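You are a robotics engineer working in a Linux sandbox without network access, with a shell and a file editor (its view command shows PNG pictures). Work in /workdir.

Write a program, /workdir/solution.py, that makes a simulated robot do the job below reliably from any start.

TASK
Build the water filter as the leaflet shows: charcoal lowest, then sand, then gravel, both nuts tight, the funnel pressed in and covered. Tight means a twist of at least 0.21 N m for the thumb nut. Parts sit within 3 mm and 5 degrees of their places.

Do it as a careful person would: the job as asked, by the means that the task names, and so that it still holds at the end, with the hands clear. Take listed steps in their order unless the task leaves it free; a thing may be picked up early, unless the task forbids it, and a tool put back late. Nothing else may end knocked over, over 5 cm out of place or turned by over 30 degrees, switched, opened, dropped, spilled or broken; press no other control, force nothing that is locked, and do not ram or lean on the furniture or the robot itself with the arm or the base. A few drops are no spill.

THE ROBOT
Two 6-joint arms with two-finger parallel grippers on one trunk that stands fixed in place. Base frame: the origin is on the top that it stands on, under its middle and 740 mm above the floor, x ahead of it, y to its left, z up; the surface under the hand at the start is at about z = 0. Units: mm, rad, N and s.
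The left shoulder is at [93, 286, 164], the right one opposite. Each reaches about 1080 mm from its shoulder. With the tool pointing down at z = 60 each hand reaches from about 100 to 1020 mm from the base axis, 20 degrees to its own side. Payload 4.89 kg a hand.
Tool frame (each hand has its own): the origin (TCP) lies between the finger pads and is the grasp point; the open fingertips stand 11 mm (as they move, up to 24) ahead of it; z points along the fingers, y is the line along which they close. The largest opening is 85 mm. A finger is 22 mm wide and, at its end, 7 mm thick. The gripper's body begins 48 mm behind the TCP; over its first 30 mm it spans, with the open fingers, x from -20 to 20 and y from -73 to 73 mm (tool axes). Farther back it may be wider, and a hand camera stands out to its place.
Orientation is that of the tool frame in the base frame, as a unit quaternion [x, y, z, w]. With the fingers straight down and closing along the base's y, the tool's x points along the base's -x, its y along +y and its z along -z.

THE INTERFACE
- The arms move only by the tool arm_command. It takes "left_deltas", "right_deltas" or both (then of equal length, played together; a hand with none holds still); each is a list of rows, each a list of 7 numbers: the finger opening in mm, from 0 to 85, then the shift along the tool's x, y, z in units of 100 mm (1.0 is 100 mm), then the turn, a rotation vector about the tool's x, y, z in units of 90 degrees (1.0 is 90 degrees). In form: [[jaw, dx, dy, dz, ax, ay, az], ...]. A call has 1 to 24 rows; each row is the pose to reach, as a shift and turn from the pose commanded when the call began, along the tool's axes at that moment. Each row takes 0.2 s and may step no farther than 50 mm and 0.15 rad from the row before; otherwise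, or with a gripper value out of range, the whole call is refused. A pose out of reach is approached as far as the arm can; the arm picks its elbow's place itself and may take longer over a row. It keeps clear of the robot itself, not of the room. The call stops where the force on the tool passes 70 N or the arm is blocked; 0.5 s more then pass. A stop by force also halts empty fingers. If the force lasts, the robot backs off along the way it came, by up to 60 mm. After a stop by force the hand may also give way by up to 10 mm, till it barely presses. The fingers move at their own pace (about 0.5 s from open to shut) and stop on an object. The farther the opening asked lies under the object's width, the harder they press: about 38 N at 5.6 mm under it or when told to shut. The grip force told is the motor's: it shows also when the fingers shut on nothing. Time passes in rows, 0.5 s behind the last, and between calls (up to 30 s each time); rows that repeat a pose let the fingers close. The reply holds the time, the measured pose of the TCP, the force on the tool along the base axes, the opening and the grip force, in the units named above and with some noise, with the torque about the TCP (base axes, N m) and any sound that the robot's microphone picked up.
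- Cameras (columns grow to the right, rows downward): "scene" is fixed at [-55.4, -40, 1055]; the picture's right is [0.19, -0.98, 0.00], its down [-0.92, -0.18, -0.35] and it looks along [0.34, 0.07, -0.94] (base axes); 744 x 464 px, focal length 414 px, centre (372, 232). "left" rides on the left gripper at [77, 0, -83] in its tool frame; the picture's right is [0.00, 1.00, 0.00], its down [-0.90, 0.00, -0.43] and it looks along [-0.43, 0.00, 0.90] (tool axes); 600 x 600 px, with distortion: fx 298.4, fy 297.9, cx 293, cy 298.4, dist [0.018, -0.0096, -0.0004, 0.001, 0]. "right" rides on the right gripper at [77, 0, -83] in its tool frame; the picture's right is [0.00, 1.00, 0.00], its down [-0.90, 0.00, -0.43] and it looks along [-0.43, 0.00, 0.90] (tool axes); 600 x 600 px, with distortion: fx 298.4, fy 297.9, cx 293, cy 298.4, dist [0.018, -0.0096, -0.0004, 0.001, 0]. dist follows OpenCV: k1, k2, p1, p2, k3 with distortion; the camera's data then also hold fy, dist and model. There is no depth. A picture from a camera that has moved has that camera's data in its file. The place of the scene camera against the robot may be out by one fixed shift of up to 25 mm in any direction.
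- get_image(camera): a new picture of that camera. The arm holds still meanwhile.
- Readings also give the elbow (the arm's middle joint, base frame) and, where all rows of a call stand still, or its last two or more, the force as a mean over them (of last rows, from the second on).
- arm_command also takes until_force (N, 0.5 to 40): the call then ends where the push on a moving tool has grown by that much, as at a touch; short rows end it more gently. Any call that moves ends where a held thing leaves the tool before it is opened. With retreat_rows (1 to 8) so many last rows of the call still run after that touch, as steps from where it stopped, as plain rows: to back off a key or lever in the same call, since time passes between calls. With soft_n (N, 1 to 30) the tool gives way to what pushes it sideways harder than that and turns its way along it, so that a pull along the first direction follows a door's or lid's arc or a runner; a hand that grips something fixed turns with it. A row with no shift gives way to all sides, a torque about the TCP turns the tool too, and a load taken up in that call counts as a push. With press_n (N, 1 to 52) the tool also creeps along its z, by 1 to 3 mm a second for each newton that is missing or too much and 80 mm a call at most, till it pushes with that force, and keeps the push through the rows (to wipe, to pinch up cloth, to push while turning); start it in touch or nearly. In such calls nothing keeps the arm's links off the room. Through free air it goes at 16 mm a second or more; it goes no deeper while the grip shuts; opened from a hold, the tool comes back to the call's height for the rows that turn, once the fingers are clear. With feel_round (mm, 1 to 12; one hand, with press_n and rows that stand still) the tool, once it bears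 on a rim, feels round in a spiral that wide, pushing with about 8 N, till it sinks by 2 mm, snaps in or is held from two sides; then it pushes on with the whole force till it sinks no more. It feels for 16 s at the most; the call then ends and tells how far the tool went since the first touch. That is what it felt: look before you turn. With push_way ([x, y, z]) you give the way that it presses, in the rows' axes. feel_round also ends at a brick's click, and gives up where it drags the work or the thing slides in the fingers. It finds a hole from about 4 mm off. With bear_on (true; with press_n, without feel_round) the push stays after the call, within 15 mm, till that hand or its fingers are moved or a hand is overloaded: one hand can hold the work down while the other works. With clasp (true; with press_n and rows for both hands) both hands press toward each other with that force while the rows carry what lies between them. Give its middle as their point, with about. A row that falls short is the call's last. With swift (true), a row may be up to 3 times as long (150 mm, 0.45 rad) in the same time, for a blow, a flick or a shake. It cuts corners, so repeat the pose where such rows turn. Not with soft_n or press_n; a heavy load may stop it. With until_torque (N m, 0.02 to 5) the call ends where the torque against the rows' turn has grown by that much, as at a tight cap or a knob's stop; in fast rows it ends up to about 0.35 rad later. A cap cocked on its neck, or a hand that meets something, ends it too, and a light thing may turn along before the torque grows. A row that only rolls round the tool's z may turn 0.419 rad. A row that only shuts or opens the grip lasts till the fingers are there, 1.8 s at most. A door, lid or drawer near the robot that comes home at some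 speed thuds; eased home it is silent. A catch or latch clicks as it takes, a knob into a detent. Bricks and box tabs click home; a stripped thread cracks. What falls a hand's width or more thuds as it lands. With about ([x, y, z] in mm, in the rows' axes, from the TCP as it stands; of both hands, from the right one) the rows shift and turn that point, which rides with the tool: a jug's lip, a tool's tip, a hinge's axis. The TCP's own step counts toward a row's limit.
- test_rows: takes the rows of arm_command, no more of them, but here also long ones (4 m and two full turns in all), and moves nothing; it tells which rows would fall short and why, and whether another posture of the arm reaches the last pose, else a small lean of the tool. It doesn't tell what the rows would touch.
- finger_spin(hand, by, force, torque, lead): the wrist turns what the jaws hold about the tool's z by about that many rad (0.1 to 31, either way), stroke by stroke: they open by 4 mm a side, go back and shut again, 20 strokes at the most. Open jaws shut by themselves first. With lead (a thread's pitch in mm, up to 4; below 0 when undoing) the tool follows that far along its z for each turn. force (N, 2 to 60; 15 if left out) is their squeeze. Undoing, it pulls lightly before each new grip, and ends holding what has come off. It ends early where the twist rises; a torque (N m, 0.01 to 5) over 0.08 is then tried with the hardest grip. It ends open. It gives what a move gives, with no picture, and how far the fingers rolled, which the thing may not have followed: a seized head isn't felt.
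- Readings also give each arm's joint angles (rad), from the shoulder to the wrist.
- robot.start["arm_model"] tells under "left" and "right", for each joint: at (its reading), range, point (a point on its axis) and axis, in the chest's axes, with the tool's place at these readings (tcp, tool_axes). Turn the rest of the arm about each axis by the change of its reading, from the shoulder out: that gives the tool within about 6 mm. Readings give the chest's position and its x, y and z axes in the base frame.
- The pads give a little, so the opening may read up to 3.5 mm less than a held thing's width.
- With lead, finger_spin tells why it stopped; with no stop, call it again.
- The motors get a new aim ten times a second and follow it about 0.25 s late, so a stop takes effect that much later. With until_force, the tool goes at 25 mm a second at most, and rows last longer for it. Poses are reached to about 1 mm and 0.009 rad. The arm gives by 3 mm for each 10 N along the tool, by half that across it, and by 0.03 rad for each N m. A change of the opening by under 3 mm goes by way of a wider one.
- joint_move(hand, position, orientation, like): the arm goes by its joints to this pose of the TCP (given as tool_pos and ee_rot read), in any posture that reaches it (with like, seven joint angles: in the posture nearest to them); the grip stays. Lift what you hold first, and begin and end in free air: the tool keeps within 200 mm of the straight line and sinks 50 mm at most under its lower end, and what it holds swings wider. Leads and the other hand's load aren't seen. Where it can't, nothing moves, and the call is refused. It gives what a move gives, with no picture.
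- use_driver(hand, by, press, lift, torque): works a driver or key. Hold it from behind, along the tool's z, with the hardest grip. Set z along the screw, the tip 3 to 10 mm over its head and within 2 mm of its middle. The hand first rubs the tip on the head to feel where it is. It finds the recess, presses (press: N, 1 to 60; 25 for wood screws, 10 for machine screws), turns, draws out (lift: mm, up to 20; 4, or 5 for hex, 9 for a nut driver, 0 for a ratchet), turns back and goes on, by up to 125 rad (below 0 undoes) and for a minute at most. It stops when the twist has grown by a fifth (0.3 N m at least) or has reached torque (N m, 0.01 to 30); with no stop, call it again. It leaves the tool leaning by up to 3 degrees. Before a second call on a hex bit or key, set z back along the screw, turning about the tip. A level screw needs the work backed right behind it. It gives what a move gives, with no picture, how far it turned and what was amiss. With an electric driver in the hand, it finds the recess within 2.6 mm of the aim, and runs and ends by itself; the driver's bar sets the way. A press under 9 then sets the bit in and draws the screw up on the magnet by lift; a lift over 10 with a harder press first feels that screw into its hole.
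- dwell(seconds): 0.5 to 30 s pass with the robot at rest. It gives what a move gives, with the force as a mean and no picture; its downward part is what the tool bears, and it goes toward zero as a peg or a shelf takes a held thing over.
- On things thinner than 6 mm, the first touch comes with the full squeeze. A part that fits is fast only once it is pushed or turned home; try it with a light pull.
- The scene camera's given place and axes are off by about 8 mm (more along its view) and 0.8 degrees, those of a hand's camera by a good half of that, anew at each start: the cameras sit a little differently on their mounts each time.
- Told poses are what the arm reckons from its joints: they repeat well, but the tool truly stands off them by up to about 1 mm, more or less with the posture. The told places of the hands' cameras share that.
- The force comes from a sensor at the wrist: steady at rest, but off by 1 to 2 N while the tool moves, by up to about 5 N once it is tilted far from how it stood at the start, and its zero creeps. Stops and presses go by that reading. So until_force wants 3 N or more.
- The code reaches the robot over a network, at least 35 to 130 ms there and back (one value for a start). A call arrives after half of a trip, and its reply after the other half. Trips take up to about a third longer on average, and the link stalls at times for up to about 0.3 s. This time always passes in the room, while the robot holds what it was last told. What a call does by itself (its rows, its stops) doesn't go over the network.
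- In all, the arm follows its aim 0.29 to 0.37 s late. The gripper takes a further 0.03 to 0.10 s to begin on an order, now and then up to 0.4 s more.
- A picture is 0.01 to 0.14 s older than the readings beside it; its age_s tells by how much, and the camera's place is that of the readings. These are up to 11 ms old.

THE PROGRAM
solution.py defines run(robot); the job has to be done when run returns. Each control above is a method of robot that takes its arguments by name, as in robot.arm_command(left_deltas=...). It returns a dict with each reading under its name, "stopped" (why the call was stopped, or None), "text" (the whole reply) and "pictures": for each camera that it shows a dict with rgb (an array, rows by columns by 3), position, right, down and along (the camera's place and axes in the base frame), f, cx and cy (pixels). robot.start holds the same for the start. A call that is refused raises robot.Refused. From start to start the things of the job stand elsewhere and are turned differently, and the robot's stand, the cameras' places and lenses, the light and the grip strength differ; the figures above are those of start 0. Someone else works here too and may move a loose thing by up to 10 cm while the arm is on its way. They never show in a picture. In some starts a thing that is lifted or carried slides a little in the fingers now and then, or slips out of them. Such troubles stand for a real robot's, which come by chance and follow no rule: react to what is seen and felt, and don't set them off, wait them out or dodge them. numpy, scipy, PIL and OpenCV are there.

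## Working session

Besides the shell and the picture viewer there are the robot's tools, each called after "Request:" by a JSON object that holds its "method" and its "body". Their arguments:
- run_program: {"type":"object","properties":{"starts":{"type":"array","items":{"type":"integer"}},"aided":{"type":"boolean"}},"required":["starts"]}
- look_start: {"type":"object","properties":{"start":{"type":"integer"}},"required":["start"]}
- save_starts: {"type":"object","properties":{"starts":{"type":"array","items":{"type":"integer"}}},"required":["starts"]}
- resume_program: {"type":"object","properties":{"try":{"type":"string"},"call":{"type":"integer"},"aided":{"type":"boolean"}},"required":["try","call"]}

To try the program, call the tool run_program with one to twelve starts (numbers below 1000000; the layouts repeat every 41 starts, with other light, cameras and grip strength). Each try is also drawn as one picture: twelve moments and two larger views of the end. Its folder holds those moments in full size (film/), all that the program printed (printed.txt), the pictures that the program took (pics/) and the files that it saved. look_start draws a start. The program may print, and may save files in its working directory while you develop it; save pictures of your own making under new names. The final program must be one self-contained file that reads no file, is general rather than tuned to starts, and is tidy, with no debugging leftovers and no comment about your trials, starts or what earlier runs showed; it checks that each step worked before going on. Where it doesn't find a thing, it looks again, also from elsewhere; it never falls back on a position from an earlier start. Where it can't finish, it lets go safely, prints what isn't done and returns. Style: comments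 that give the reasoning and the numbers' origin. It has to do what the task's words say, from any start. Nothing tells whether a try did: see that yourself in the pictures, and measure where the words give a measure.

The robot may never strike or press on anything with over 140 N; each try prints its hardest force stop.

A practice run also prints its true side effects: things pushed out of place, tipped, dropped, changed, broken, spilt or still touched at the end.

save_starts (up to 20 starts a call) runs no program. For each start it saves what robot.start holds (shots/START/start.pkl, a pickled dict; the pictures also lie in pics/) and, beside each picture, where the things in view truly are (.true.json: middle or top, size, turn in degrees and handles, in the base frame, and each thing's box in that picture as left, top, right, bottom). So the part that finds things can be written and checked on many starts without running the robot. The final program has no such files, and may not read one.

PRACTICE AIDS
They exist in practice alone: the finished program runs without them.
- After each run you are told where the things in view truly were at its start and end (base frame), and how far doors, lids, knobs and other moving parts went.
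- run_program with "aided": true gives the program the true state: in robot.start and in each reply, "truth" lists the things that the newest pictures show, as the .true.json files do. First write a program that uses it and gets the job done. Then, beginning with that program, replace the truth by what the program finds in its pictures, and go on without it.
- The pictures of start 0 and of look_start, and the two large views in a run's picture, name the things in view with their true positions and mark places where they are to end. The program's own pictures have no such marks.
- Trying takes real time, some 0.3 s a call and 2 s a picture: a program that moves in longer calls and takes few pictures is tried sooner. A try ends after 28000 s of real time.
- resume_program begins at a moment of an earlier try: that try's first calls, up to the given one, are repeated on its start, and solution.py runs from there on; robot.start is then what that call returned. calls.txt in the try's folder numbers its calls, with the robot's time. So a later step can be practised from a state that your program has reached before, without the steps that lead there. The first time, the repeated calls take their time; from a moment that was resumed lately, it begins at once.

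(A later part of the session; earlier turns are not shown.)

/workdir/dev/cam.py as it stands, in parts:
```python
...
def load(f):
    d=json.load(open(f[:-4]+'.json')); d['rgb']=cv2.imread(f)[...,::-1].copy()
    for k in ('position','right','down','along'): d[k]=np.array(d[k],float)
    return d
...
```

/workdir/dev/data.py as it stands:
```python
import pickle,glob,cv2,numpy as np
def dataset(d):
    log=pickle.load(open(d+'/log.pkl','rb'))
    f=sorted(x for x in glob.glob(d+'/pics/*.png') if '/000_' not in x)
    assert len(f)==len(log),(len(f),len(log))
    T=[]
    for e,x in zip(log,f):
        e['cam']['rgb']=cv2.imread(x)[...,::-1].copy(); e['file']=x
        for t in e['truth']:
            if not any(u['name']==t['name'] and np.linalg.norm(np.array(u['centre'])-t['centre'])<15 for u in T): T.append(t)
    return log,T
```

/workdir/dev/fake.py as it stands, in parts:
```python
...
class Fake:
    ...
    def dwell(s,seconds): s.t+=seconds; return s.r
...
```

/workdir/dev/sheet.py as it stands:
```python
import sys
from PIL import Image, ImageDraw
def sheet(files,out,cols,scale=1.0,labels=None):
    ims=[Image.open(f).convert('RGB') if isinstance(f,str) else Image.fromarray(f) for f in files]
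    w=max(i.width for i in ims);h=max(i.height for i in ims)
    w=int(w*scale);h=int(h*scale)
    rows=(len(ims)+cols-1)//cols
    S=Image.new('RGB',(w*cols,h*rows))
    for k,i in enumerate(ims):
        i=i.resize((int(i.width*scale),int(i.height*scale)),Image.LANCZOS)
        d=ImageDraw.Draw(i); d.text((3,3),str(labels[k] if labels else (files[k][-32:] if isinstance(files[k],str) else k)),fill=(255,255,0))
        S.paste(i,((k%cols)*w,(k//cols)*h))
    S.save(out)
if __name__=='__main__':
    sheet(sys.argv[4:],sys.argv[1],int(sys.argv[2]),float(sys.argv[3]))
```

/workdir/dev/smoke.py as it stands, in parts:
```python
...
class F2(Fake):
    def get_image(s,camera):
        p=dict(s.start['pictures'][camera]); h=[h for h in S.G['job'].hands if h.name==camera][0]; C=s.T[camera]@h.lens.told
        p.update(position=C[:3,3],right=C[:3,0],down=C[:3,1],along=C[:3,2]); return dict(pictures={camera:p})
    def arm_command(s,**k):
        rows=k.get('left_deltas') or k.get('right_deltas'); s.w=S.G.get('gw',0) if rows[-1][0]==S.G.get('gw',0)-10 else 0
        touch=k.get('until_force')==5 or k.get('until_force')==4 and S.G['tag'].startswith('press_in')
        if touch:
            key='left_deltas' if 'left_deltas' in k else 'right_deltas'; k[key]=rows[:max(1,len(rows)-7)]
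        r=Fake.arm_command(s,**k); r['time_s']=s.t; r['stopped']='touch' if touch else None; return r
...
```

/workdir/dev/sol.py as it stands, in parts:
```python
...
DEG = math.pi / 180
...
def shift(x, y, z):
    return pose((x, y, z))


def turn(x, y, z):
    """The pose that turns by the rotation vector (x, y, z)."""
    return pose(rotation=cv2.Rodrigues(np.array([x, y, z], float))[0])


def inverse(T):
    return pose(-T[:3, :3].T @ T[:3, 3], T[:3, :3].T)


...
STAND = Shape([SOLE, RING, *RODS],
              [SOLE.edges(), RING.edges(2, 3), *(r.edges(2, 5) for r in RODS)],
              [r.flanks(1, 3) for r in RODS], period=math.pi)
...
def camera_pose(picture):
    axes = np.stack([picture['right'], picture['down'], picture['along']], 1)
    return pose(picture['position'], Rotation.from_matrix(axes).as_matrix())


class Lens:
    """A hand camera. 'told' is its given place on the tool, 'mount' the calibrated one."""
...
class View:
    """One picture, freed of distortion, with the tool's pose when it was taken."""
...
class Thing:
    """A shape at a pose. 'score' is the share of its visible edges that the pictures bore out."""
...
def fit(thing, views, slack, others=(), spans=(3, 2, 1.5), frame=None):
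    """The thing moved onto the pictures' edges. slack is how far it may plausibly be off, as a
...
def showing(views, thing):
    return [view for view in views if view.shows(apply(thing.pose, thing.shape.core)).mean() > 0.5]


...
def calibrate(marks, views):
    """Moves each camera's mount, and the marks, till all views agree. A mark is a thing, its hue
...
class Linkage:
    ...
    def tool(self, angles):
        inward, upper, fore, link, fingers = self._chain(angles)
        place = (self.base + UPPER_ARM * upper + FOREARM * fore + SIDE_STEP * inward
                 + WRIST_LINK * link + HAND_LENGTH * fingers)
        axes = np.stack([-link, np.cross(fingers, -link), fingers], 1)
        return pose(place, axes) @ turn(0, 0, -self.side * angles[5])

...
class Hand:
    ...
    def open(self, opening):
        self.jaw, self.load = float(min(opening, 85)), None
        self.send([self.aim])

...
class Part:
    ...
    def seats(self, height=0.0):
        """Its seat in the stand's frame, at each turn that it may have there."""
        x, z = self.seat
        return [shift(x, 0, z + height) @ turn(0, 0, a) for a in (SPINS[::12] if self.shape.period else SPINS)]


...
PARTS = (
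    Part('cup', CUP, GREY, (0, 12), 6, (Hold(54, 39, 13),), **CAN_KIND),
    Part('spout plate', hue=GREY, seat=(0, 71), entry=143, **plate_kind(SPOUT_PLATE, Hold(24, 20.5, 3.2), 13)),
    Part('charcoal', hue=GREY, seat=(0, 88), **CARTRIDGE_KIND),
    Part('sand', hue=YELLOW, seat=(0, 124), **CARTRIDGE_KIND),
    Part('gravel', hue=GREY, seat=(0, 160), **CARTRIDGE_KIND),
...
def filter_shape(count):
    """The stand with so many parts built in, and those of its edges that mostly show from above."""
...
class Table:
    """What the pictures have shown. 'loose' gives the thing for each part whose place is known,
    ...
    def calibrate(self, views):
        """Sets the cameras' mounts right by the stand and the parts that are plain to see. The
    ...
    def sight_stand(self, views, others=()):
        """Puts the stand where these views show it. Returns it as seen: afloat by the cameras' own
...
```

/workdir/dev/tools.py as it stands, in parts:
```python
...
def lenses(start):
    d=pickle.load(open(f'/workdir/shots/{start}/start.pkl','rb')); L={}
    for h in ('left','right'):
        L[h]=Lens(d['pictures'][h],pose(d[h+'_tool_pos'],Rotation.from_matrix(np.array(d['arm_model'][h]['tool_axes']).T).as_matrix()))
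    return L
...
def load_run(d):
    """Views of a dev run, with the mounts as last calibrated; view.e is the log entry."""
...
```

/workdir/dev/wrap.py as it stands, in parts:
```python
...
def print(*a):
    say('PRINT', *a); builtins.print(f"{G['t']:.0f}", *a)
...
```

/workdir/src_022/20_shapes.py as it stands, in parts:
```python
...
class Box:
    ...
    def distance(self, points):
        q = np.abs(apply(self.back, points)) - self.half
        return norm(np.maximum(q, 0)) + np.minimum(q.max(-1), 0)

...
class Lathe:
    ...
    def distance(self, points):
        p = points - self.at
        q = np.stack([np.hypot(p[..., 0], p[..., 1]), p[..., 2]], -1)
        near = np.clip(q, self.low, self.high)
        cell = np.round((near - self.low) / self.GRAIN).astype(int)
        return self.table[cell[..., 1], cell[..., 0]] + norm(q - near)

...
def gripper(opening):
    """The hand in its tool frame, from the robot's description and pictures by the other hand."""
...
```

Request:
{"method": "resume_program", "body": {"try": "024_start47", "call": 340, "aided": true}}

```text
start 47: the program ran to its end; ended at 792 s after 5 calls; force stops 0; side effects: none; picture: runs/026_start47/film.png
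truly, at the start (base frame, mm): filter stand middle [320.0, 19.0, 111.0], turned 90.0 degrees; steel cup middle [156.0, -6.0, 26.0], turned 161.0 degrees; spacer sleeve middle [325.0, 333.0, 59.0], turned -90.0 degrees; spacer sleeve middle [325.0, 283.0, 59.0], turned -90.0 degrees; spout plate middle [148.0, 141.0, 12.0], turned 45.0 degrees; top plate middle [245.0, 264.0, 27.0], turned -90.0 degrees; charcoal cartridge middle [294.0, -201.0, 22.0], turned -5.0 degrees; sand cartridge middle [162.0, -134.0, 22.0], turned -63.0 degrees; gravel cartridge middle [269.0, -313.0, 22.0], turned -8.0 degrees; funnel lid middle [69.0, -223.0, 14.0], turned -61.0 degrees; thumb nut middle [409.0, -15.0, 8.0], turned 32.0 degrees; thumb nut middle [346.0, -302.0, 8.0], turned -5.0 degrees; funnel middle [421.0, 346.0, 26.0], turned 163.0 degrees; leaflet middle [549.0, -15.0, 133.0], turned -91.0 degrees; red fuse middle [347.0, -390.0, 23.0], turned -90.0 degrees; blue fuse middle [347.0, -426.0, 23.0], turned -90.0 degrees
truly, at the end (base frame, mm): filter stand middle [320.0, 20.0, 111.0], turned 90.0 degrees; steel cup middle [320.0, 18.0, 38.0], turned 146.0 degrees; spacer sleeve middle [321.0, 75.0, 142.0], turned 159.0 degrees; spacer sleeve middle [321.0, -37.0, 142.0], turned -114.0 degrees; spout plate middle [320.0, 19.0, 83.0], turned -90.0 degrees; top plate middle [320.0, 22.0, 219.0], turned -90.0 degrees; charcoal cartridge middle [320.0, 18.0, 110.0], turned 28.0 degrees; sand cartridge middle [320.0, 18.0, 145.0], turned -60.0 degrees; gravel cartridge middle [321.0, 19.0, 181.0], turned -99.0 degrees; funnel lid middle [69.0, -223.0, 14.0], turned -61.0 degrees; thumb nut middle [320.0, 76.0, 215.0], turned -117.0 degrees; thumb nut middle [346.0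, -302.0, 8.0], turned -5.0 degrees; funnel middle [421.0, 346.0, 26.0], turned 163.0 degrees; leaflet middle [549.0, -15.0, 133.0], turned -91.0 degrees; parts holder middle [240.0, 264.0, 14.0], turned -90.0 degrees
left [320.1, 75.4, 236.4] [0.999, -0.044, -0.001, -0.002] 43.9 [-0.3, 0.7, 0.2] [-0.04, -0.06, 0.04]
['fingers rolled: 18.151', 'strokes: 7']
{'name': 'spacer sleeve', 'centre': [321.0, 75.0, 142.0], 'yaw': 158.0, 'tilt': 0, 'foot_top_z': [88.0, 197.0]}
{'name': 'spacer sleeve', 'centre': [321.0, -37.0, 142.0], 'yaw': -114.0, 'tilt': 0, 'foot_top_z': [88.0, 197.0]}
{'name': 'top plate', 'centre': [321.0, 22.0, 219.0], 'yaw': -89.0, 'tilt': 12, 'foot_top_z': [195.0, 244.0]}
{'name': 'thumb nut', 'centre': [321.0, 75.0, 216.0], 'yaw': 160.0, 'tilt': 0, 'foot_top_z': [208.0, 223.0]}
{'name': 'thumb nut', 'centre': [346.0, -302.0, 8.0], 'yaw': -5.0, 'tilt': 0, 'foot_top_z': [0.0, 15.0]}
left [320.7, 75.2, 235.5] [0.495, 0.869, 0.003, -0.003] 44.5 [-0.7, 0.2, 0.1] [-0.04, -0.09, 0.04]
['fingers rolled: 4.084', 'strokes: 4', 'stopped: the twist at the wrist rose to the torque asked for']
{'name': 'spacer sleeve', 'centre': [321.0, 75.0, 142.0], 'yaw': 159.0, 'tilt': 0, 'foot_top_z': [88.0, 196.0]}
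{'name': 'spacer sleeve', 'centre': [321.0, -37.0, 142.0], 'yaw': -114.0, 'tilt': 0, 'foot_top_z': [88.0, 197.0]}
{'name': 'top plate', 'centre': [320.0, 22.0, 219.0], 'yaw': -90.0, 'tilt': 12, 'foot_top_z': [195.0, 243.0]}
{'name': 'thumb nut', 'centre': [321.0, 75.0, 215.0], 'yaw': -105.0, 'tilt': 0, 'foot_top_z': [207.0, 222.0]}
{'name': 'thumb nut', 'centre': [346.0, -302.0, 8.0], 'yaw': -5.0, 'tilt': 0, 'foot_top_z': [0.0, 15.0]}
left [320.7, 75.2, 235.6] [0.589, 0.808, 0.003, -0.003] 44.5 [-0.9, 0.3, -0.2] [-0.06, -0.11, 0.01]
['fingers rolled: 0.017', 'strokes: 2', 'stopped: the twist at the wrist rose to the torque asked for']
{'name': 'spacer sleeve', 'centre': [321.0, 75.0, 142.0], 'yaw': 159.0, 'tilt': 0, 'foot_top_z': [88.0, 196.0]}
{'name': 'spacer sleeve', 'centre': [321.0, -37.0, 142.0], 'yaw': -114.0, 'tilt': 0, 'foot_top_z': [88.0, 197.0]}
{'name': 'top plate', 'centre': [320.0, 22.0, 219.0], 'yaw': -90.0, 'tilt': 12, 'foot_top_z': [195.0, 243.0]}
{'name': 'thumb nut', 'centre': [320.0, 76.0, 215.0], 'yaw': -117.0, 'tilt': 0, 'foot_top_z': [207.0, 222.0]}
{'name': 'thumb nut', 'centre': [346.0, -302.0, 8.0], 'yaw': -5.0, 'tilt': 0, 'foot_top_z': [0.0, 15.0]}
```

```bash
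cd /workdir; python3 -c "
from PIL import Image,ImageDraw
ns=['308_right','319_right','323_right','334_right','346_left','366_left','375_left','380_left','391_left','395_left']
W=Image.new('RGB',(2000,800))
for i,n in enumerate(ns):
    m=Image.open(f'runs/024_start47/pics/{n}.png').resize((400,400)); ImageDraw.Draw(m).text((5,5),n,fill='yellow'); W.paste(m,(i%5*400,i//5*400))
W.save('view/a.png')";  awk '$4!="test_rows"&&$4!="dwell"{printf "%s:%s:%s ",$1,$2,substr($4,1,3)}' runs/024_start47/calls.txt | tr ' ' '\n' | awk -F: '$2>500&&$2<680' | tr '\n' ' '
```

```text
261:505.6:arm 262:510.8:arm 264:514.8:arm 265:520.6:arm 266:526.3:arm 267:530.5:arm 269:531.9:get 270:533.1:arm 271:536.7:arm 272:539.7:arm 273:540.7:arm 274:541.9:arm 275:544.3:arm 277:548.7:arm 279:550.1:get 280:552.1:arm 281:553.5:arm 283:554.8:get 284:556.8:arm 285:558.6:arm 286:561.0:arm 287:562.0:arm 289:565.2:arm 290:566.4:arm 291:568.0:arm 293:569.3:get 295:582.0:arm 296:587.0:arm 298:589.3:arm 299:595.2:arm 300:599.6:arm 301:605.2:arm 302:610.0:arm 304:611.4:get 305:612.6:arm 306:616.1:arm 307:618.1:arm 308:619.3:arm 309:621.5:arm 312:629.5:arm 313:630.7:arm 314:633.1:arm 315:635.7:arm 316:636.9:arm 317:638.5:arm 319:641.2:arm 320:645.9:arm 321:647.7:arm 323:649.1:get 324:650.3:arm 325:653.9:arm 326:656.1:arm 327:657.3:arm 328:659.5:arm 330:663.3:arm 332:664.8:get 333:666.8:arm 334:667.9:arm 336:669.3:get 337:671.3:arm 338:673.5:arm 339:675.7:arm 
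```

View /workdir/view/a.png

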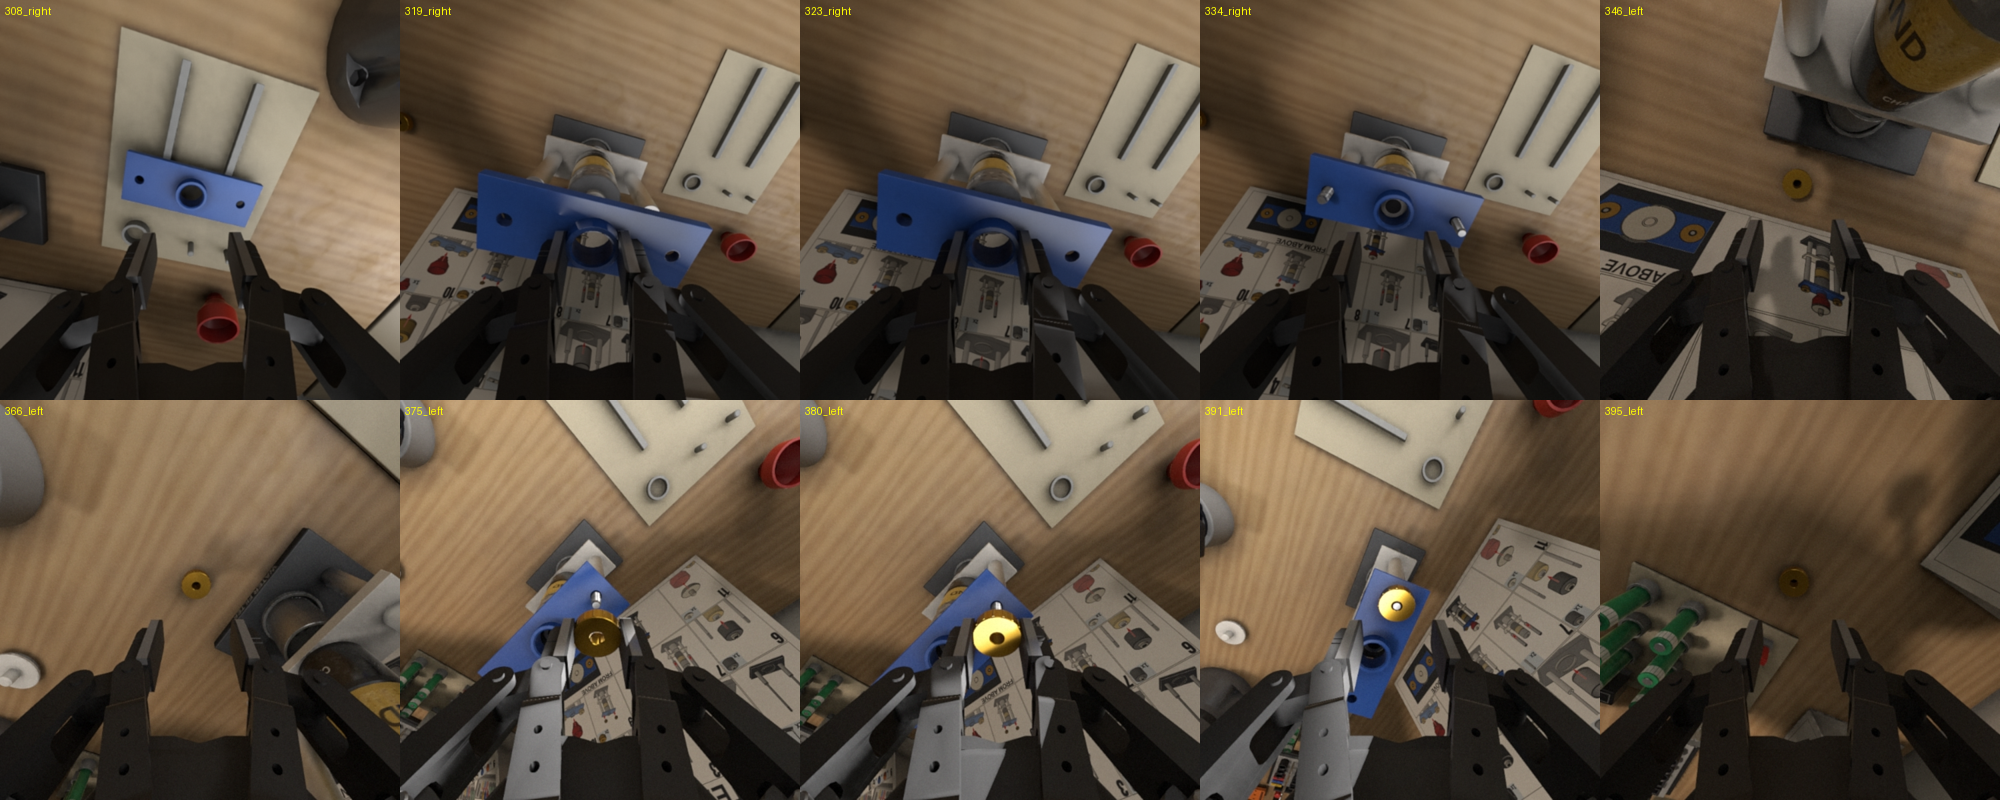

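```bash
cd /workdir/dev; sed -n '/^def gripper/,/^$/p;/^def tip_reach/,/^$/p' ../src/20_shapes.py; grep -n "^def gripper" -B3 -A32 ../src/20_shapes.py | sed -n 1,45p; cat >> tools.py <<'EOF'
def clean_views(run,names,opening=85,L=None):
    """views of a run without a log"""
    d=f'/workdir/runs/{run}/pics/'; L={} if L is None else L; out=[]
    s0=pickle.load(open('/workdir/shots/0/start.pkl','rb'))
    for n in names:
        h=n.split('_')[1]; cam=json.load(open(d+n+'.json')); cam['rgb']=cv2.imread(d+n+'.png')[...,::-1].copy()
        if h not in L: L[h]=Lens(cam,camera_pose(cam)@inverse(lenses(0)[h].told))
        out.append(View(L[h],cam,opening))
    return out,L
def pic_names(run):
    return sorted((os.path.basename(f)[:-4] for f in glob.glob(f'/workdir/runs/{run}/pics/*.png') if '/000_' not in f),key=lambda x:int(x.split('_')[0]))
EOF
cat > t46.py <<'EOF'
from tools import *
np.set_printoptions(precision=2,suppress=True,linewidth=200)
V,L=clean_views('024_start47',['346_left','366_left'],44)
stand=Thing(filter_shape(8),shift(320,19,0)@turn(0,0,90*DEG))
for v in V:
    print(v.tool[:3]); g=v.tool@shift(0,0,90)
    print('back',[round(float(Thing(gripper(44),g@shift(0,0,-b)).distance(stand.skin).min())) for b in range(0,200,10)])
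    print('up  ',[round(float(Thing(gripper(30),shift(0,0,b)@g).distance(stand.skin).min())) for b in range(0,200,10)])
    print('up from hover',[round(float(Thing(gripper(30),shift(0,0,b)@v.tool).distance(stand.skin).min())) for b in range(0,200,10)])
EOF
python3 t46.py
```

```text
def tip_reach(opening):
    """How far the fingertips stand ahead of the TCP: they swing on 57.5 mm links, from 11 to 24."""
    return 11 - 43.6 + math.sqrt(57.5 ** 2 - (opening / 2 - 5) ** 2)

def gripper(opening):
    """The hand in its tool frame, from the robot's description and pictures by the other hand."""
    y, z = opening / 2, tip_reach(opening)
    knee = (57 + 10 * (opening / 85) ** 2, -67 - 14 * opening / 85)
    solids = list(HOUSING)
    for s in (1, -1):
        solids += [bar((s * (y + 4.5), z - 12), (s * (y + 4.5), z), 9, 22),
                   bar((s * (y + 7.5), z - 42), (s * (y + 7.5), z - 12), 15, 22),
                   bar((s * (y + 9), z - 39), (s * 13, -74), 12, 39),
                   bar((s * (y + 24), z - 40), (s * knee[0], knee[1]), 13, 29)]
    return Shape(solids)

212-
213-
214-@lru_cache(None)
215:def gripper(opening):
216-    """The hand in its tool frame, from the robot's description and pictures by the other hand."""
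217-    y, z = opening / 2, tip_reach(opening)
218-    knee = (57 + 10 * (opening / 85) ** 2, -67 - 14 * opening / 85)
219-    solids = list(HOUSING)
220-    for s in (1, -1):
221-        solids += [bar((s * (y + 4.5), z - 12), (s * (y + 4.5), z), 9, 22),
222-                   bar((s * (y + 7.5), z - 42), (s * (y + 7.5), z - 12), 15, 22),
223-                   bar((s * (y + 9), z - 39), (s * 13, -74), 12, 39),
224-                   bar((s * (y + 24), z - 40), (s * knee[0], knee[1]), 13, 29)]
225-    return Shape(solids)
226-
227-
[[ -0.93  -0.26  -0.25 437.52]
 [ -0.25   0.97  -0.07 -10.42]
 [  0.25   0.    -0.97 113.71]]
back [18, 20, 20, 15, 15, 15, 15, 15, 17, 20, 27, 36, 45, 54, 64, 74, 83, 87, 90, 91]
up   [18, 18, 17, 8, 5, 3, 1, -2, 0, 9, 19, 27, 33, 40, 47, 46, 46, 47, 47, 46]
up from hover [20, 26, 33, 42, 51, 60, 68, 68, 69, 69, 68, 68, 69, 71, 74, 78, 84, 90, 97, 104]
[[ -0.5    0.86  -0.   210.14]
 [  0.86   0.5    0.    -2.08]
 [  0.     0.    -1.   118.54]]
back [20, 20, 20, 20, 20, 20, 20, 20, 20, 19, 19, 20, 22, 24, 26, 28, 30, 32, 36, 43]
up   [21, 21, 21, 21, 21, 21, 21, 21, 21, 21, 20, 20, 23, 26, 29, 32, 34, 37, 41, 46]
up from hover [21, 20, 20, 23, 26, 29, 32, 34, 37, 41, 46, 53, 56, 60, 64, 69, 76, 83, 90, 98]
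```

```bash
cd /workdir; cat > solution.py <<'EOF'
def run(robot):
    r=robot.start
    def show(r):
        for h in ('right',):
            print(h,r[h+'_tool_pos'],r[h+'_width'],r[h+'_wrist_force'],r[h+'_torque'],r['stopped'])
    def truth():
        r=robot.get_image(camera='scene')
        print([(t['name'][:6],t['centre'],t['tilt']) for t in r['truth'] if t['name'] in('parts holder','funnel','spacer sleeve')])
    show(r); show(robot.dwell(seconds=0.6)); truth()
    for k in range(5):
        r=robot.arm_command(right_deltas=[[10,0,0,-0.05*(i+1),0,0,0] for i in range(3)],until_force=10); show(r); show(robot.dwell(seconds=0.6)); truth()
    r=robot.arm_command(right_deltas=[[10,0,0,0.05*(i+1),0,0,0] for i in range(15)],until_force=10); show(r); truth()
EOF
```

```text
(no output)
```

Request:
{"method": "resume_program", "body": {"try": "024_start64", "call": 278, "aided": true}}

```text
start 64: the program ran to its end; ended at 551 s after 19 calls; force stops 0; side effects: wf spacer0 is still touched; picture: runs/027_start64/film.png
truly, at the start (base frame, mm): filter stand middle [212.0, -109.0, 111.0], turned -90.0 degrees; steel cup middle [370.0, -116.0, 26.0], turned 170.0 degrees; spacer sleeve middle [295.0, 291.0, 59.0], turned -67.0 degrees; spacer sleeve middle [314.0, 245.0, 59.0], turned -67.0 degrees; spout plate middle [174.0, 255.0, 17.0], turned 115.0 degrees; top plate middle [112.0, -59.0, 10.0], turned -95.0 degrees; charcoal cartridge middle [490.0, -382.0, 22.0], turned 21.0 degrees; sand cartridge middle [347.0, 13.0, 22.0], turned -93.0 degrees; gravel cartridge middle [196.0, -242.0, 22.0], turned 116.0 degrees; thumb nut middle [310.0, -363.0, 8.0], turned -140.0 degrees; funnel middle [322.0, 133.0, 31.0], turned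 -45.0 degrees; leaflet middle [514.0, -110.0, 133.0], turned -90.0 degrees; red fuse middle [297.0, -490.0, 23.0], turned -90.0 degrees; blue fuse middle [297.0, -526.0, 23.0], turned -90.0 degrees; battery cell middle [217.0, -490.0, 38.0], turned -90.0 degrees; yellow fuse middle [297.0, -562.0, 23.0], turned -90.0 degrees
truly, at the end (base frame, mm): filter stand middle [212.0, -109.0, 111.0], turned -90.0 degrees; steel cup middle [212.0, -110.0, 38.0], turned -174.0 degrees; spacer sleeve middle [322.0, 277.0, 69.0], turned -67.0 degrees; spacer sleeve middle [325.0, 248.0, 59.0], turned -63.0 degrees; spout plate middle [212.0, -109.0, 83.0], turned 90.0 degrees; thumb nut middle [310.0, -363.0, 8.0], turned -140.0 degrees; thumb nut middle [155.0, -355.0, 8.0], turned -11.0 degrees; funnel middle [340.0, 75.0, 23.0], turned -34.0 degrees; parts holder middle [254.0, 197.0, 14.0], turned -68.0 degrees; leaflet middle [514.0, -110.0, 133.0], turned -90.0 degrees
right [327.5, 286.8, 121.1] 22.8 [-4.8, 5.4, 6.9] [0.68, 0.62, -0.17] None
right [328.2, 285.2, 119.0] 18.5 [-2.7, 2.2, 3.1] [0.31, 0.26, -0.07] None
[('spacer', [320.0, 278.0, 71.0], 11), ('spacer', [328.0, 226.0, 59.0], 0), ('funnel', [340.0, 75.0, 23.0], 61), ('parts ', [254.0, 179.0, 14.0], 0)]
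right [328.7, 284.2, 131.9] 18.5 [-0.4, -1.0, -4.1] [0.13, -0.07, 0.0] None
right [328.8, 284.3, 131.9] 18.5 [-0.4, -0.7, -3.6] [0.16, -0.07, 0.0] None
[('spacer', [321.0, 277.0, 84.0], 11), ('spacer', [331.0, 221.0, 68.0], 4), ('funnel', [340.0, 75.0, 23.0], 61), ('parts ', [255.0, 178.0, 21.0], 4)]
right [328.7, 284.3, 147.7] 18.5 [-0.1, -0.5, -4.5] [0.15, -0.07, 0.0] None
right [328.8, 284.4, 147.6] 18.5 [0.4, -0.1, -4.2] [0.12, -0.02, 0.0] None
[('spacer', [322.0, 277.0, 99.0], 10), ('spacer', [332.0, 219.0, 78.0], 8), ('funnel', [340.0, 75.0, 23.0], 61), ('parts ', [256.0, 180.0, 29.0], 8)]
right [328.6, 284.3, 162.8] 18.5 [0.0, -0.5, -4.3] [0.1, 0.0, -0.01] None
right [328.7, 284.5, 162.8] 18.5 [0.6, -0.1, -4.0] [0.07, 0.03, -0.01] None
[('spacer', [322.0, 277.0, 114.0], 10), ('spacer', [332.0, 215.0, 89.0], 15), ('funnel', [340.0, 75.0, 23.0], 61), ('parts ', [257.0, 181.0, 37.0], 12)]
right [328.8, 284.3, 177.8] 18.5 [-0.6, -0.7, -3.6] [0.07, -0.09, 0.0] None
right [328.8, 284.4, 177.7] 18.5 [-0.1, 0.2, -3.5] [0.05, -0.08, 0.0] None
[('spacer', [322.0, 277.0, 129.0], 10), ('spacer', [335.0, 213.0, 96.0], 21), ('funnel', [340.0, 75.0, 23.0], 61), ('parts ', [258.0, 182.0, 45.0], 18)]
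right [328.6, 284.4, 192.4] 18.5 [-0.6, -1.3, -3.6] [0.16, -0.06, -0.01] None
right [328.6, 284.5, 192.9] 18.5 [-0.7, -0.1, -0.7] [0.01, -0.12, 0.0] None
[('spacer', [321.0, 277.0, 145.0], 10), ('spacer', [325.0, 248.0, 59.0], 0), ('funnel', [340.0, 75.0, 23.0], 61), ('parts ', [254.0, 197.0, 14.0], 0)]
right [328.9, 284.2, 117.7] 18.5 [0.0, 0.3, -0.6] [-0.04, -0.01, 0.0] None
[('spacer', [322.0, 277.0, 69.0], 10), ('spacer', [325.0, 248.0, 59.0], 0), ('funnel', [340.0, 75.0, 23.0], 61), ('parts ', [254.0, 197.0, 14.0], 0)]
```

```bash
cd /workdir; sed -n 1,135p src/20_shapes.py | grep -n "class Shape" -A62 | cut -c1-130 | head -90; sed -n '/^STAND\|^SOLE\|^ROD/,/^HOUSING/p' src/20_shapes.py | cut -c1-130
```

```text
98:class Shape:
99-    """Solids with the edges and round flanks by which a camera knows them. period is the turn
100-    about z after which it looks the same, 0 for a round thing."""
101-
102-    def __init__(self, solids, edges=(), flanks=(), period=2 * math.pi):
103-        self.solids, self.period = solids, period
104-        self.edges = np.concatenate([np.zeros((0, 4, 3)), *edges]).astype(np.float32)
105-        self.flanks = np.concatenate([np.zeros((0, 6)), *flanks]).astype(np.float32)
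106-        self.skin = np.concatenate([s.skin() for s in solids])
107-        self.middle = (self.skin.min(0) + self.skin.max(0)) / 2
108-        self.reach = float(norm(self.skin - self.middle).max())
109-        # Twelve points well inside the outline of the first solid, at which its hue is read.
110-        body = solids[0].skin()
111-        body = body[np.random.default_rng(1).choice(len(body), 6, replace=False)] - body.mean(0)
112-        self.core = (solids[0].skin().mean(0) + 0.75 * np.vstack([body, -body])).astype(np.float32)
113-
114-    def distance(self, points):
115-        return np.min([s.distance(points) for s in self.solids], 0)
116-
117-    def outline(self, eyes, stride=1):
118-        """Points, tangents and whether they face the eye, each (eyes, points), in the shape's frame."""
119-        eyes = eyes.astype(np.float32)
120-        p, t, first, second = self.edges[::stride].transpose(1, 0, 2)
121-        facing = np.maximum(eyes @ first.T - (p * first).sum(1), eyes @ second.T - (p * second).sum(1))
122-        points = [np.broadcast_to(p, (len(eyes), *p.shape))]
123-        tangents = [np.broadcast_to(t, points[0].shape)]
124-        seen = [facing > 0]
125-        if len(self.flanks):
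126-            x, y, r, z, radial, axial = self.flanks[::stride].T
127-            dx, dy = eyes[:, :1] - x, eyes[:, 1:2] - y
128-            away = np.hypot(dx, dy) + 1e-6
129-            # On a flank's outline the line of sight grazes the surface.
130-            cos = (r - axial / radial * (eyes[:, 2:] - z)) / away
131-            sin = np.sqrt(np.maximum(1 - cos * cos, 0))
132-            for s in (sin, -sin):
133-                ux, uy = (dx * cos - dy * s) / away, (dy * cos + dx * s) / away
134-                points.append(np.stack([x + r * ux, y + r * uy, z + 0 * ux], -1))
135-                tangents.append(np.stack([-axial * ux, -axial * uy, radial + 0 * ux], -1))
ROD_X, ROD_TOP, SLAB = 56.0, 223.0, 8.0
CUP = turned([(0, 0), (27, 0), (27, 52), (24.5, 52), (24.5, 3), (0, 3)], (1, 2, 3), (1,))
CARTRIDGE = turned([(0, 8), (12.5, 8), (12.5, 0), (26, 0), (26, 36), (12, 36), (12, 42), (0, 43)],
                   (2, 3, 4, 6), (3,), circle(6.8, 43.3))
# A sleeve's flanks mirror the table, so they count for less than its ends.
SLEEVE = turned([(4.4, 0), (9.5, 0), (9.5, 108.3), (4.4, 108.3)], (0, 1, 2, 3), (1,), step=9.0)
NUT = turned([(4.1, 0), (8, 0), (8, 5), (15, 5), (15, 15), (4.1, 15)], (0, 1, 3, 4, 5), (3,))
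FUNNEL = turned([(7.5, 0), (12, 0), (12, 9), (15.5, 9), (15.5, 12), (29, 32), (29, 52), (25.7, 52),
                 (25.7, 33), (7.5, 12)], (1, 3, 5, 6, 7), (1, 4, 5))
LID = turned([(0, 0), (25, 0), (25, 7.3), (29.5, 7.3), (29.5, 10.7), (7.7, 10.7), (7.7, 27), (0, 27)],
             (1, 3, 4, 6), (5,))


def plate(bottom, bosses, edges):
    top = bottom + SLAB
    slab = Box((-72, -27, bottom), (72, 27, top))
    holes = [circle(4.6, z, ((0, up), (0, up)), (x, 0))
             for x in (-ROD_X, ROD_X) for z, up in ((top, 1), (bottom, -1))]
    return Shape([slab, *bosses], [slab.edges(), *holes, *edges], period=math.pi)


SPOUT = Lathe([(0, 0), (4.6, 0), (4.6, 17), (11.5, 17), (11.5, 22.5), (0, 24)])
COLLAR = Lathe([(12.8, 0), (16, 0), (16, 18.3), (12.8, 18.3)])
SPOUT_PLATE = plate(9, [SPOUT], [SPOUT.edges(1, 4), circle(6.8, 24.3)])
TOP_PLATE = plate(0, [COLLAR], [COLLAR.edges(0, 2, 3)])

SOLE = Box((-80, -50, 0), (80, 50, 12))
RING = Lathe([(28.2, 12), (31.8, 12), (31.8, 18), (28.2, 18)])
RODS = [Lathe([(0, 12), (9, 12), (9, 80), (3.9, 80), (3.9, 220), (3, ROD_TOP), (0, ROD_TOP)], (x, 0))
        for x in (-ROD_X, ROD_X)]
STAND = Shape([SOLE, RING, *RODS],
              [SOLE.edges(), RING.edges(2, 3), *(r.edges(2, 5) for r in RODS)],
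              [r.flanks(1, 3) for r in RODS], period=math.pi)


def tip_reach(opening):
    """How far the fingertips stand ahead of the TCP: they swing on 57.5 mm links, from 11 to 24."""
    return 11 - 43.6 + math.sqrt(57.5 ** 2 - (opening / 2 - 5) ** 2)


def bar(a, b, thickness, width):
    """A link of the gripper between two (y, z) points."""
    length = math.dist(a, b)
    frame = shift(0, *a) @ turn(math.atan2(b[1] - a[1], b[0] - a[0]), 0, 0)
    return Box((-width / 2, 0, -thickness / 2), (width / 2, length, thickness / 2), frame, 12.0)


WRIST = Lathe([(0, -190), (39, -190), (39, -95), (0, -95)])
HOUSING = [WRIST, Box((-20, -40, -100), (20, 40, -48), step=12.0),
```

```bash
cd /workdir/dev; cat > t47.py <<'EOF'
from tools import *
import sol
np.set_printoptions(precision=2,suppress=True,linewidth=200)
def scores(stand,n,views):
    out=[]
    for k in range(n):
        p=PARTS[k]; others=[Thing(STAND,stand)]+[Thing(q.shape,stand@q.seats()[0]) for q in PARTS[:n] if q is not p]
        t=Thing(p.shape,stand@p.seats()[0]); out.append(f"{p.name[:3]} {fit(t,showing(views,t),(1,1,1,0,0,0),others).score:.2f}")
    return ' '.join(out)
if sys.argv[1]=='clean':
    run=sys.argv[2]; N=pic_names(run); V,L=clean_views(run,N[:12]); tb=Table(); tb.calibrate(V)
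    for a,n in zip(sys.argv[3::2],sys.argv[4::2]):
        i=N.index(a); S,_=clean_views(run,N[i:i+12],85,L); tb.stand=Thing(filter_shape(int(n)),tb.stand.pose); s=tb.sight_stand(S)
        print(a,round(s.score,2),scores(tb.stand.pose,int(n),S))
else:
  for run in sys.argv[1:]:
    try: log,V=load_run(run)
    except Exception: continue
    for i in [i for i in range(12,len(log)-11) if log[i]['tag'].startswith('survey') and not log[i-1]['tag'].startswith('survey')][:3]:
        S=[V[k] for k in range(i,i+12)]; n=len(log[i]['seated'])
        tb=Table(); tb.seated=list(PARTS[:n]); tb.stand=Thing(filter_shape(n),log[i]['stand']); s=tb.sight_stand(S)
        print(run,i,round(s.score,2),scores(tb.stand.pose,n,S),flush=True)
EOF
export OMP_NUM_THREADS=1 OPENBLAS_NUM_THREADS=1
(python3 t47.py clean 024_start64 252_left 5 340_right 5; python3 t47.py clean 024_start47 407_left 9 561_left 11) > /tmp/a.txt 2>&1 & python3 t47.py $(cd ../runs; ls -d 02[123]_*) ; wait; cat /tmp/a.txt
```

```text
021_start12 13 0.72 
021_start12 27 0.71 
021_start12 40 0.72 
021_start13 17 0.69 cup 0.76
021_start13 30 0.7 cup 0.77
021_start14 46 0.53 cup 0.55 spo 0.67 cha 0.68 san 0.61 gra 0.58 fir 0.49 sec 0.50
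021_start15 57 0.64 cup 0.57 spo 0.66 cha 0.67 san 0.56 gra 0.43 fir 0.38 sec 0.31 top 0.70 fir 0.64 sec 0.48 fun 0.79
021_start16 17 0.65 cup 0.67
021_start16 30 0.66 cup 0.66
021_start16 62 0.58 cup 0.50 spo 0.57 cha 0.56 san 0.50 gra 0.60
021_start17 37 0.53 cup 0.46 spo 0.62 cha 0.56 san 0.52 gra 0.68
021_start22 21 0.73 cup 0.44 spo 0.74
021_start7 17 0.68 cup 0.76
021_start7 30 0.68 cup 0.75
021_start7 43 0.67 cup 0.76
022_start24 13 0.69 
022_start24 28 0.6 
022_start24 41 0.67 cup 0.75
022_start29 14 0.62 
022_start29 35 0.67 cup 0.47 spo 0.68 cha 0.71
022_start29 72 0.64 cup 0.47 spo 0.63 cha 0.64 san 0.59 gra 0.52 fir 0.34 sec 0.46 top 0.69 fir 0.64
022_start48 17 0.66 cup 0.78
022_start48 30 0.67 cup 0.78
022_start48 43 0.67 cup 0.78
022_start57 17 0.69 cup 0.79
022_start57 34 0.67 cup 0.59 spo 0.76
023_start30 57 0.69 cup 0.48 spo 0.70 cha 0.64 san 0.54 gra 0.00 fir 0.32 sec 0.45 top 0.00 fir 0.61 sec 0.63 fun 0.00
023_start33 16 0.64 cup 0.71
023_start33 30 0.64 cup 0.71
023_start38 49 0.68 cup 0.58 spo 0.70 cha 0.67 san 0.63 gra 0.56 fir 0.49 sec 0.31 top 0.72 fir 0.58
023_start38 62 0.67 cup 0.58 spo 0.70 cha 0.67 san 0.62 gra 0.56 fir 0.47 sec 0.31 top 0.71 fir 0.59
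023_start80 42 0.66 cup 0.43 spo 0.68 cha 0.65 san 0.56 gra 0.61 fir 0.50 sec 0.49
252_left 0.67 cup 0.52 spo 0.70 cha 0.68 san 0.65 gra 0.69
340_right 0.57 cup 0.43 spo 0.77 cha 0.15 san 0.09 gra 0.08
407_left 0.6 cup 0.51 spo 0.68 cha 0.60 san 0.53 gra 0.00 fir 0.30 sec 0.38 top 0.00 fir 0.65
561_left 0.61 cup 0.50 spo 0.67 cha 0.60 san 0.53 gra 0.00 fir 0.28 sec 0.38 top 0.00 fir 0.59 sec 0.57 fun 0.00
```

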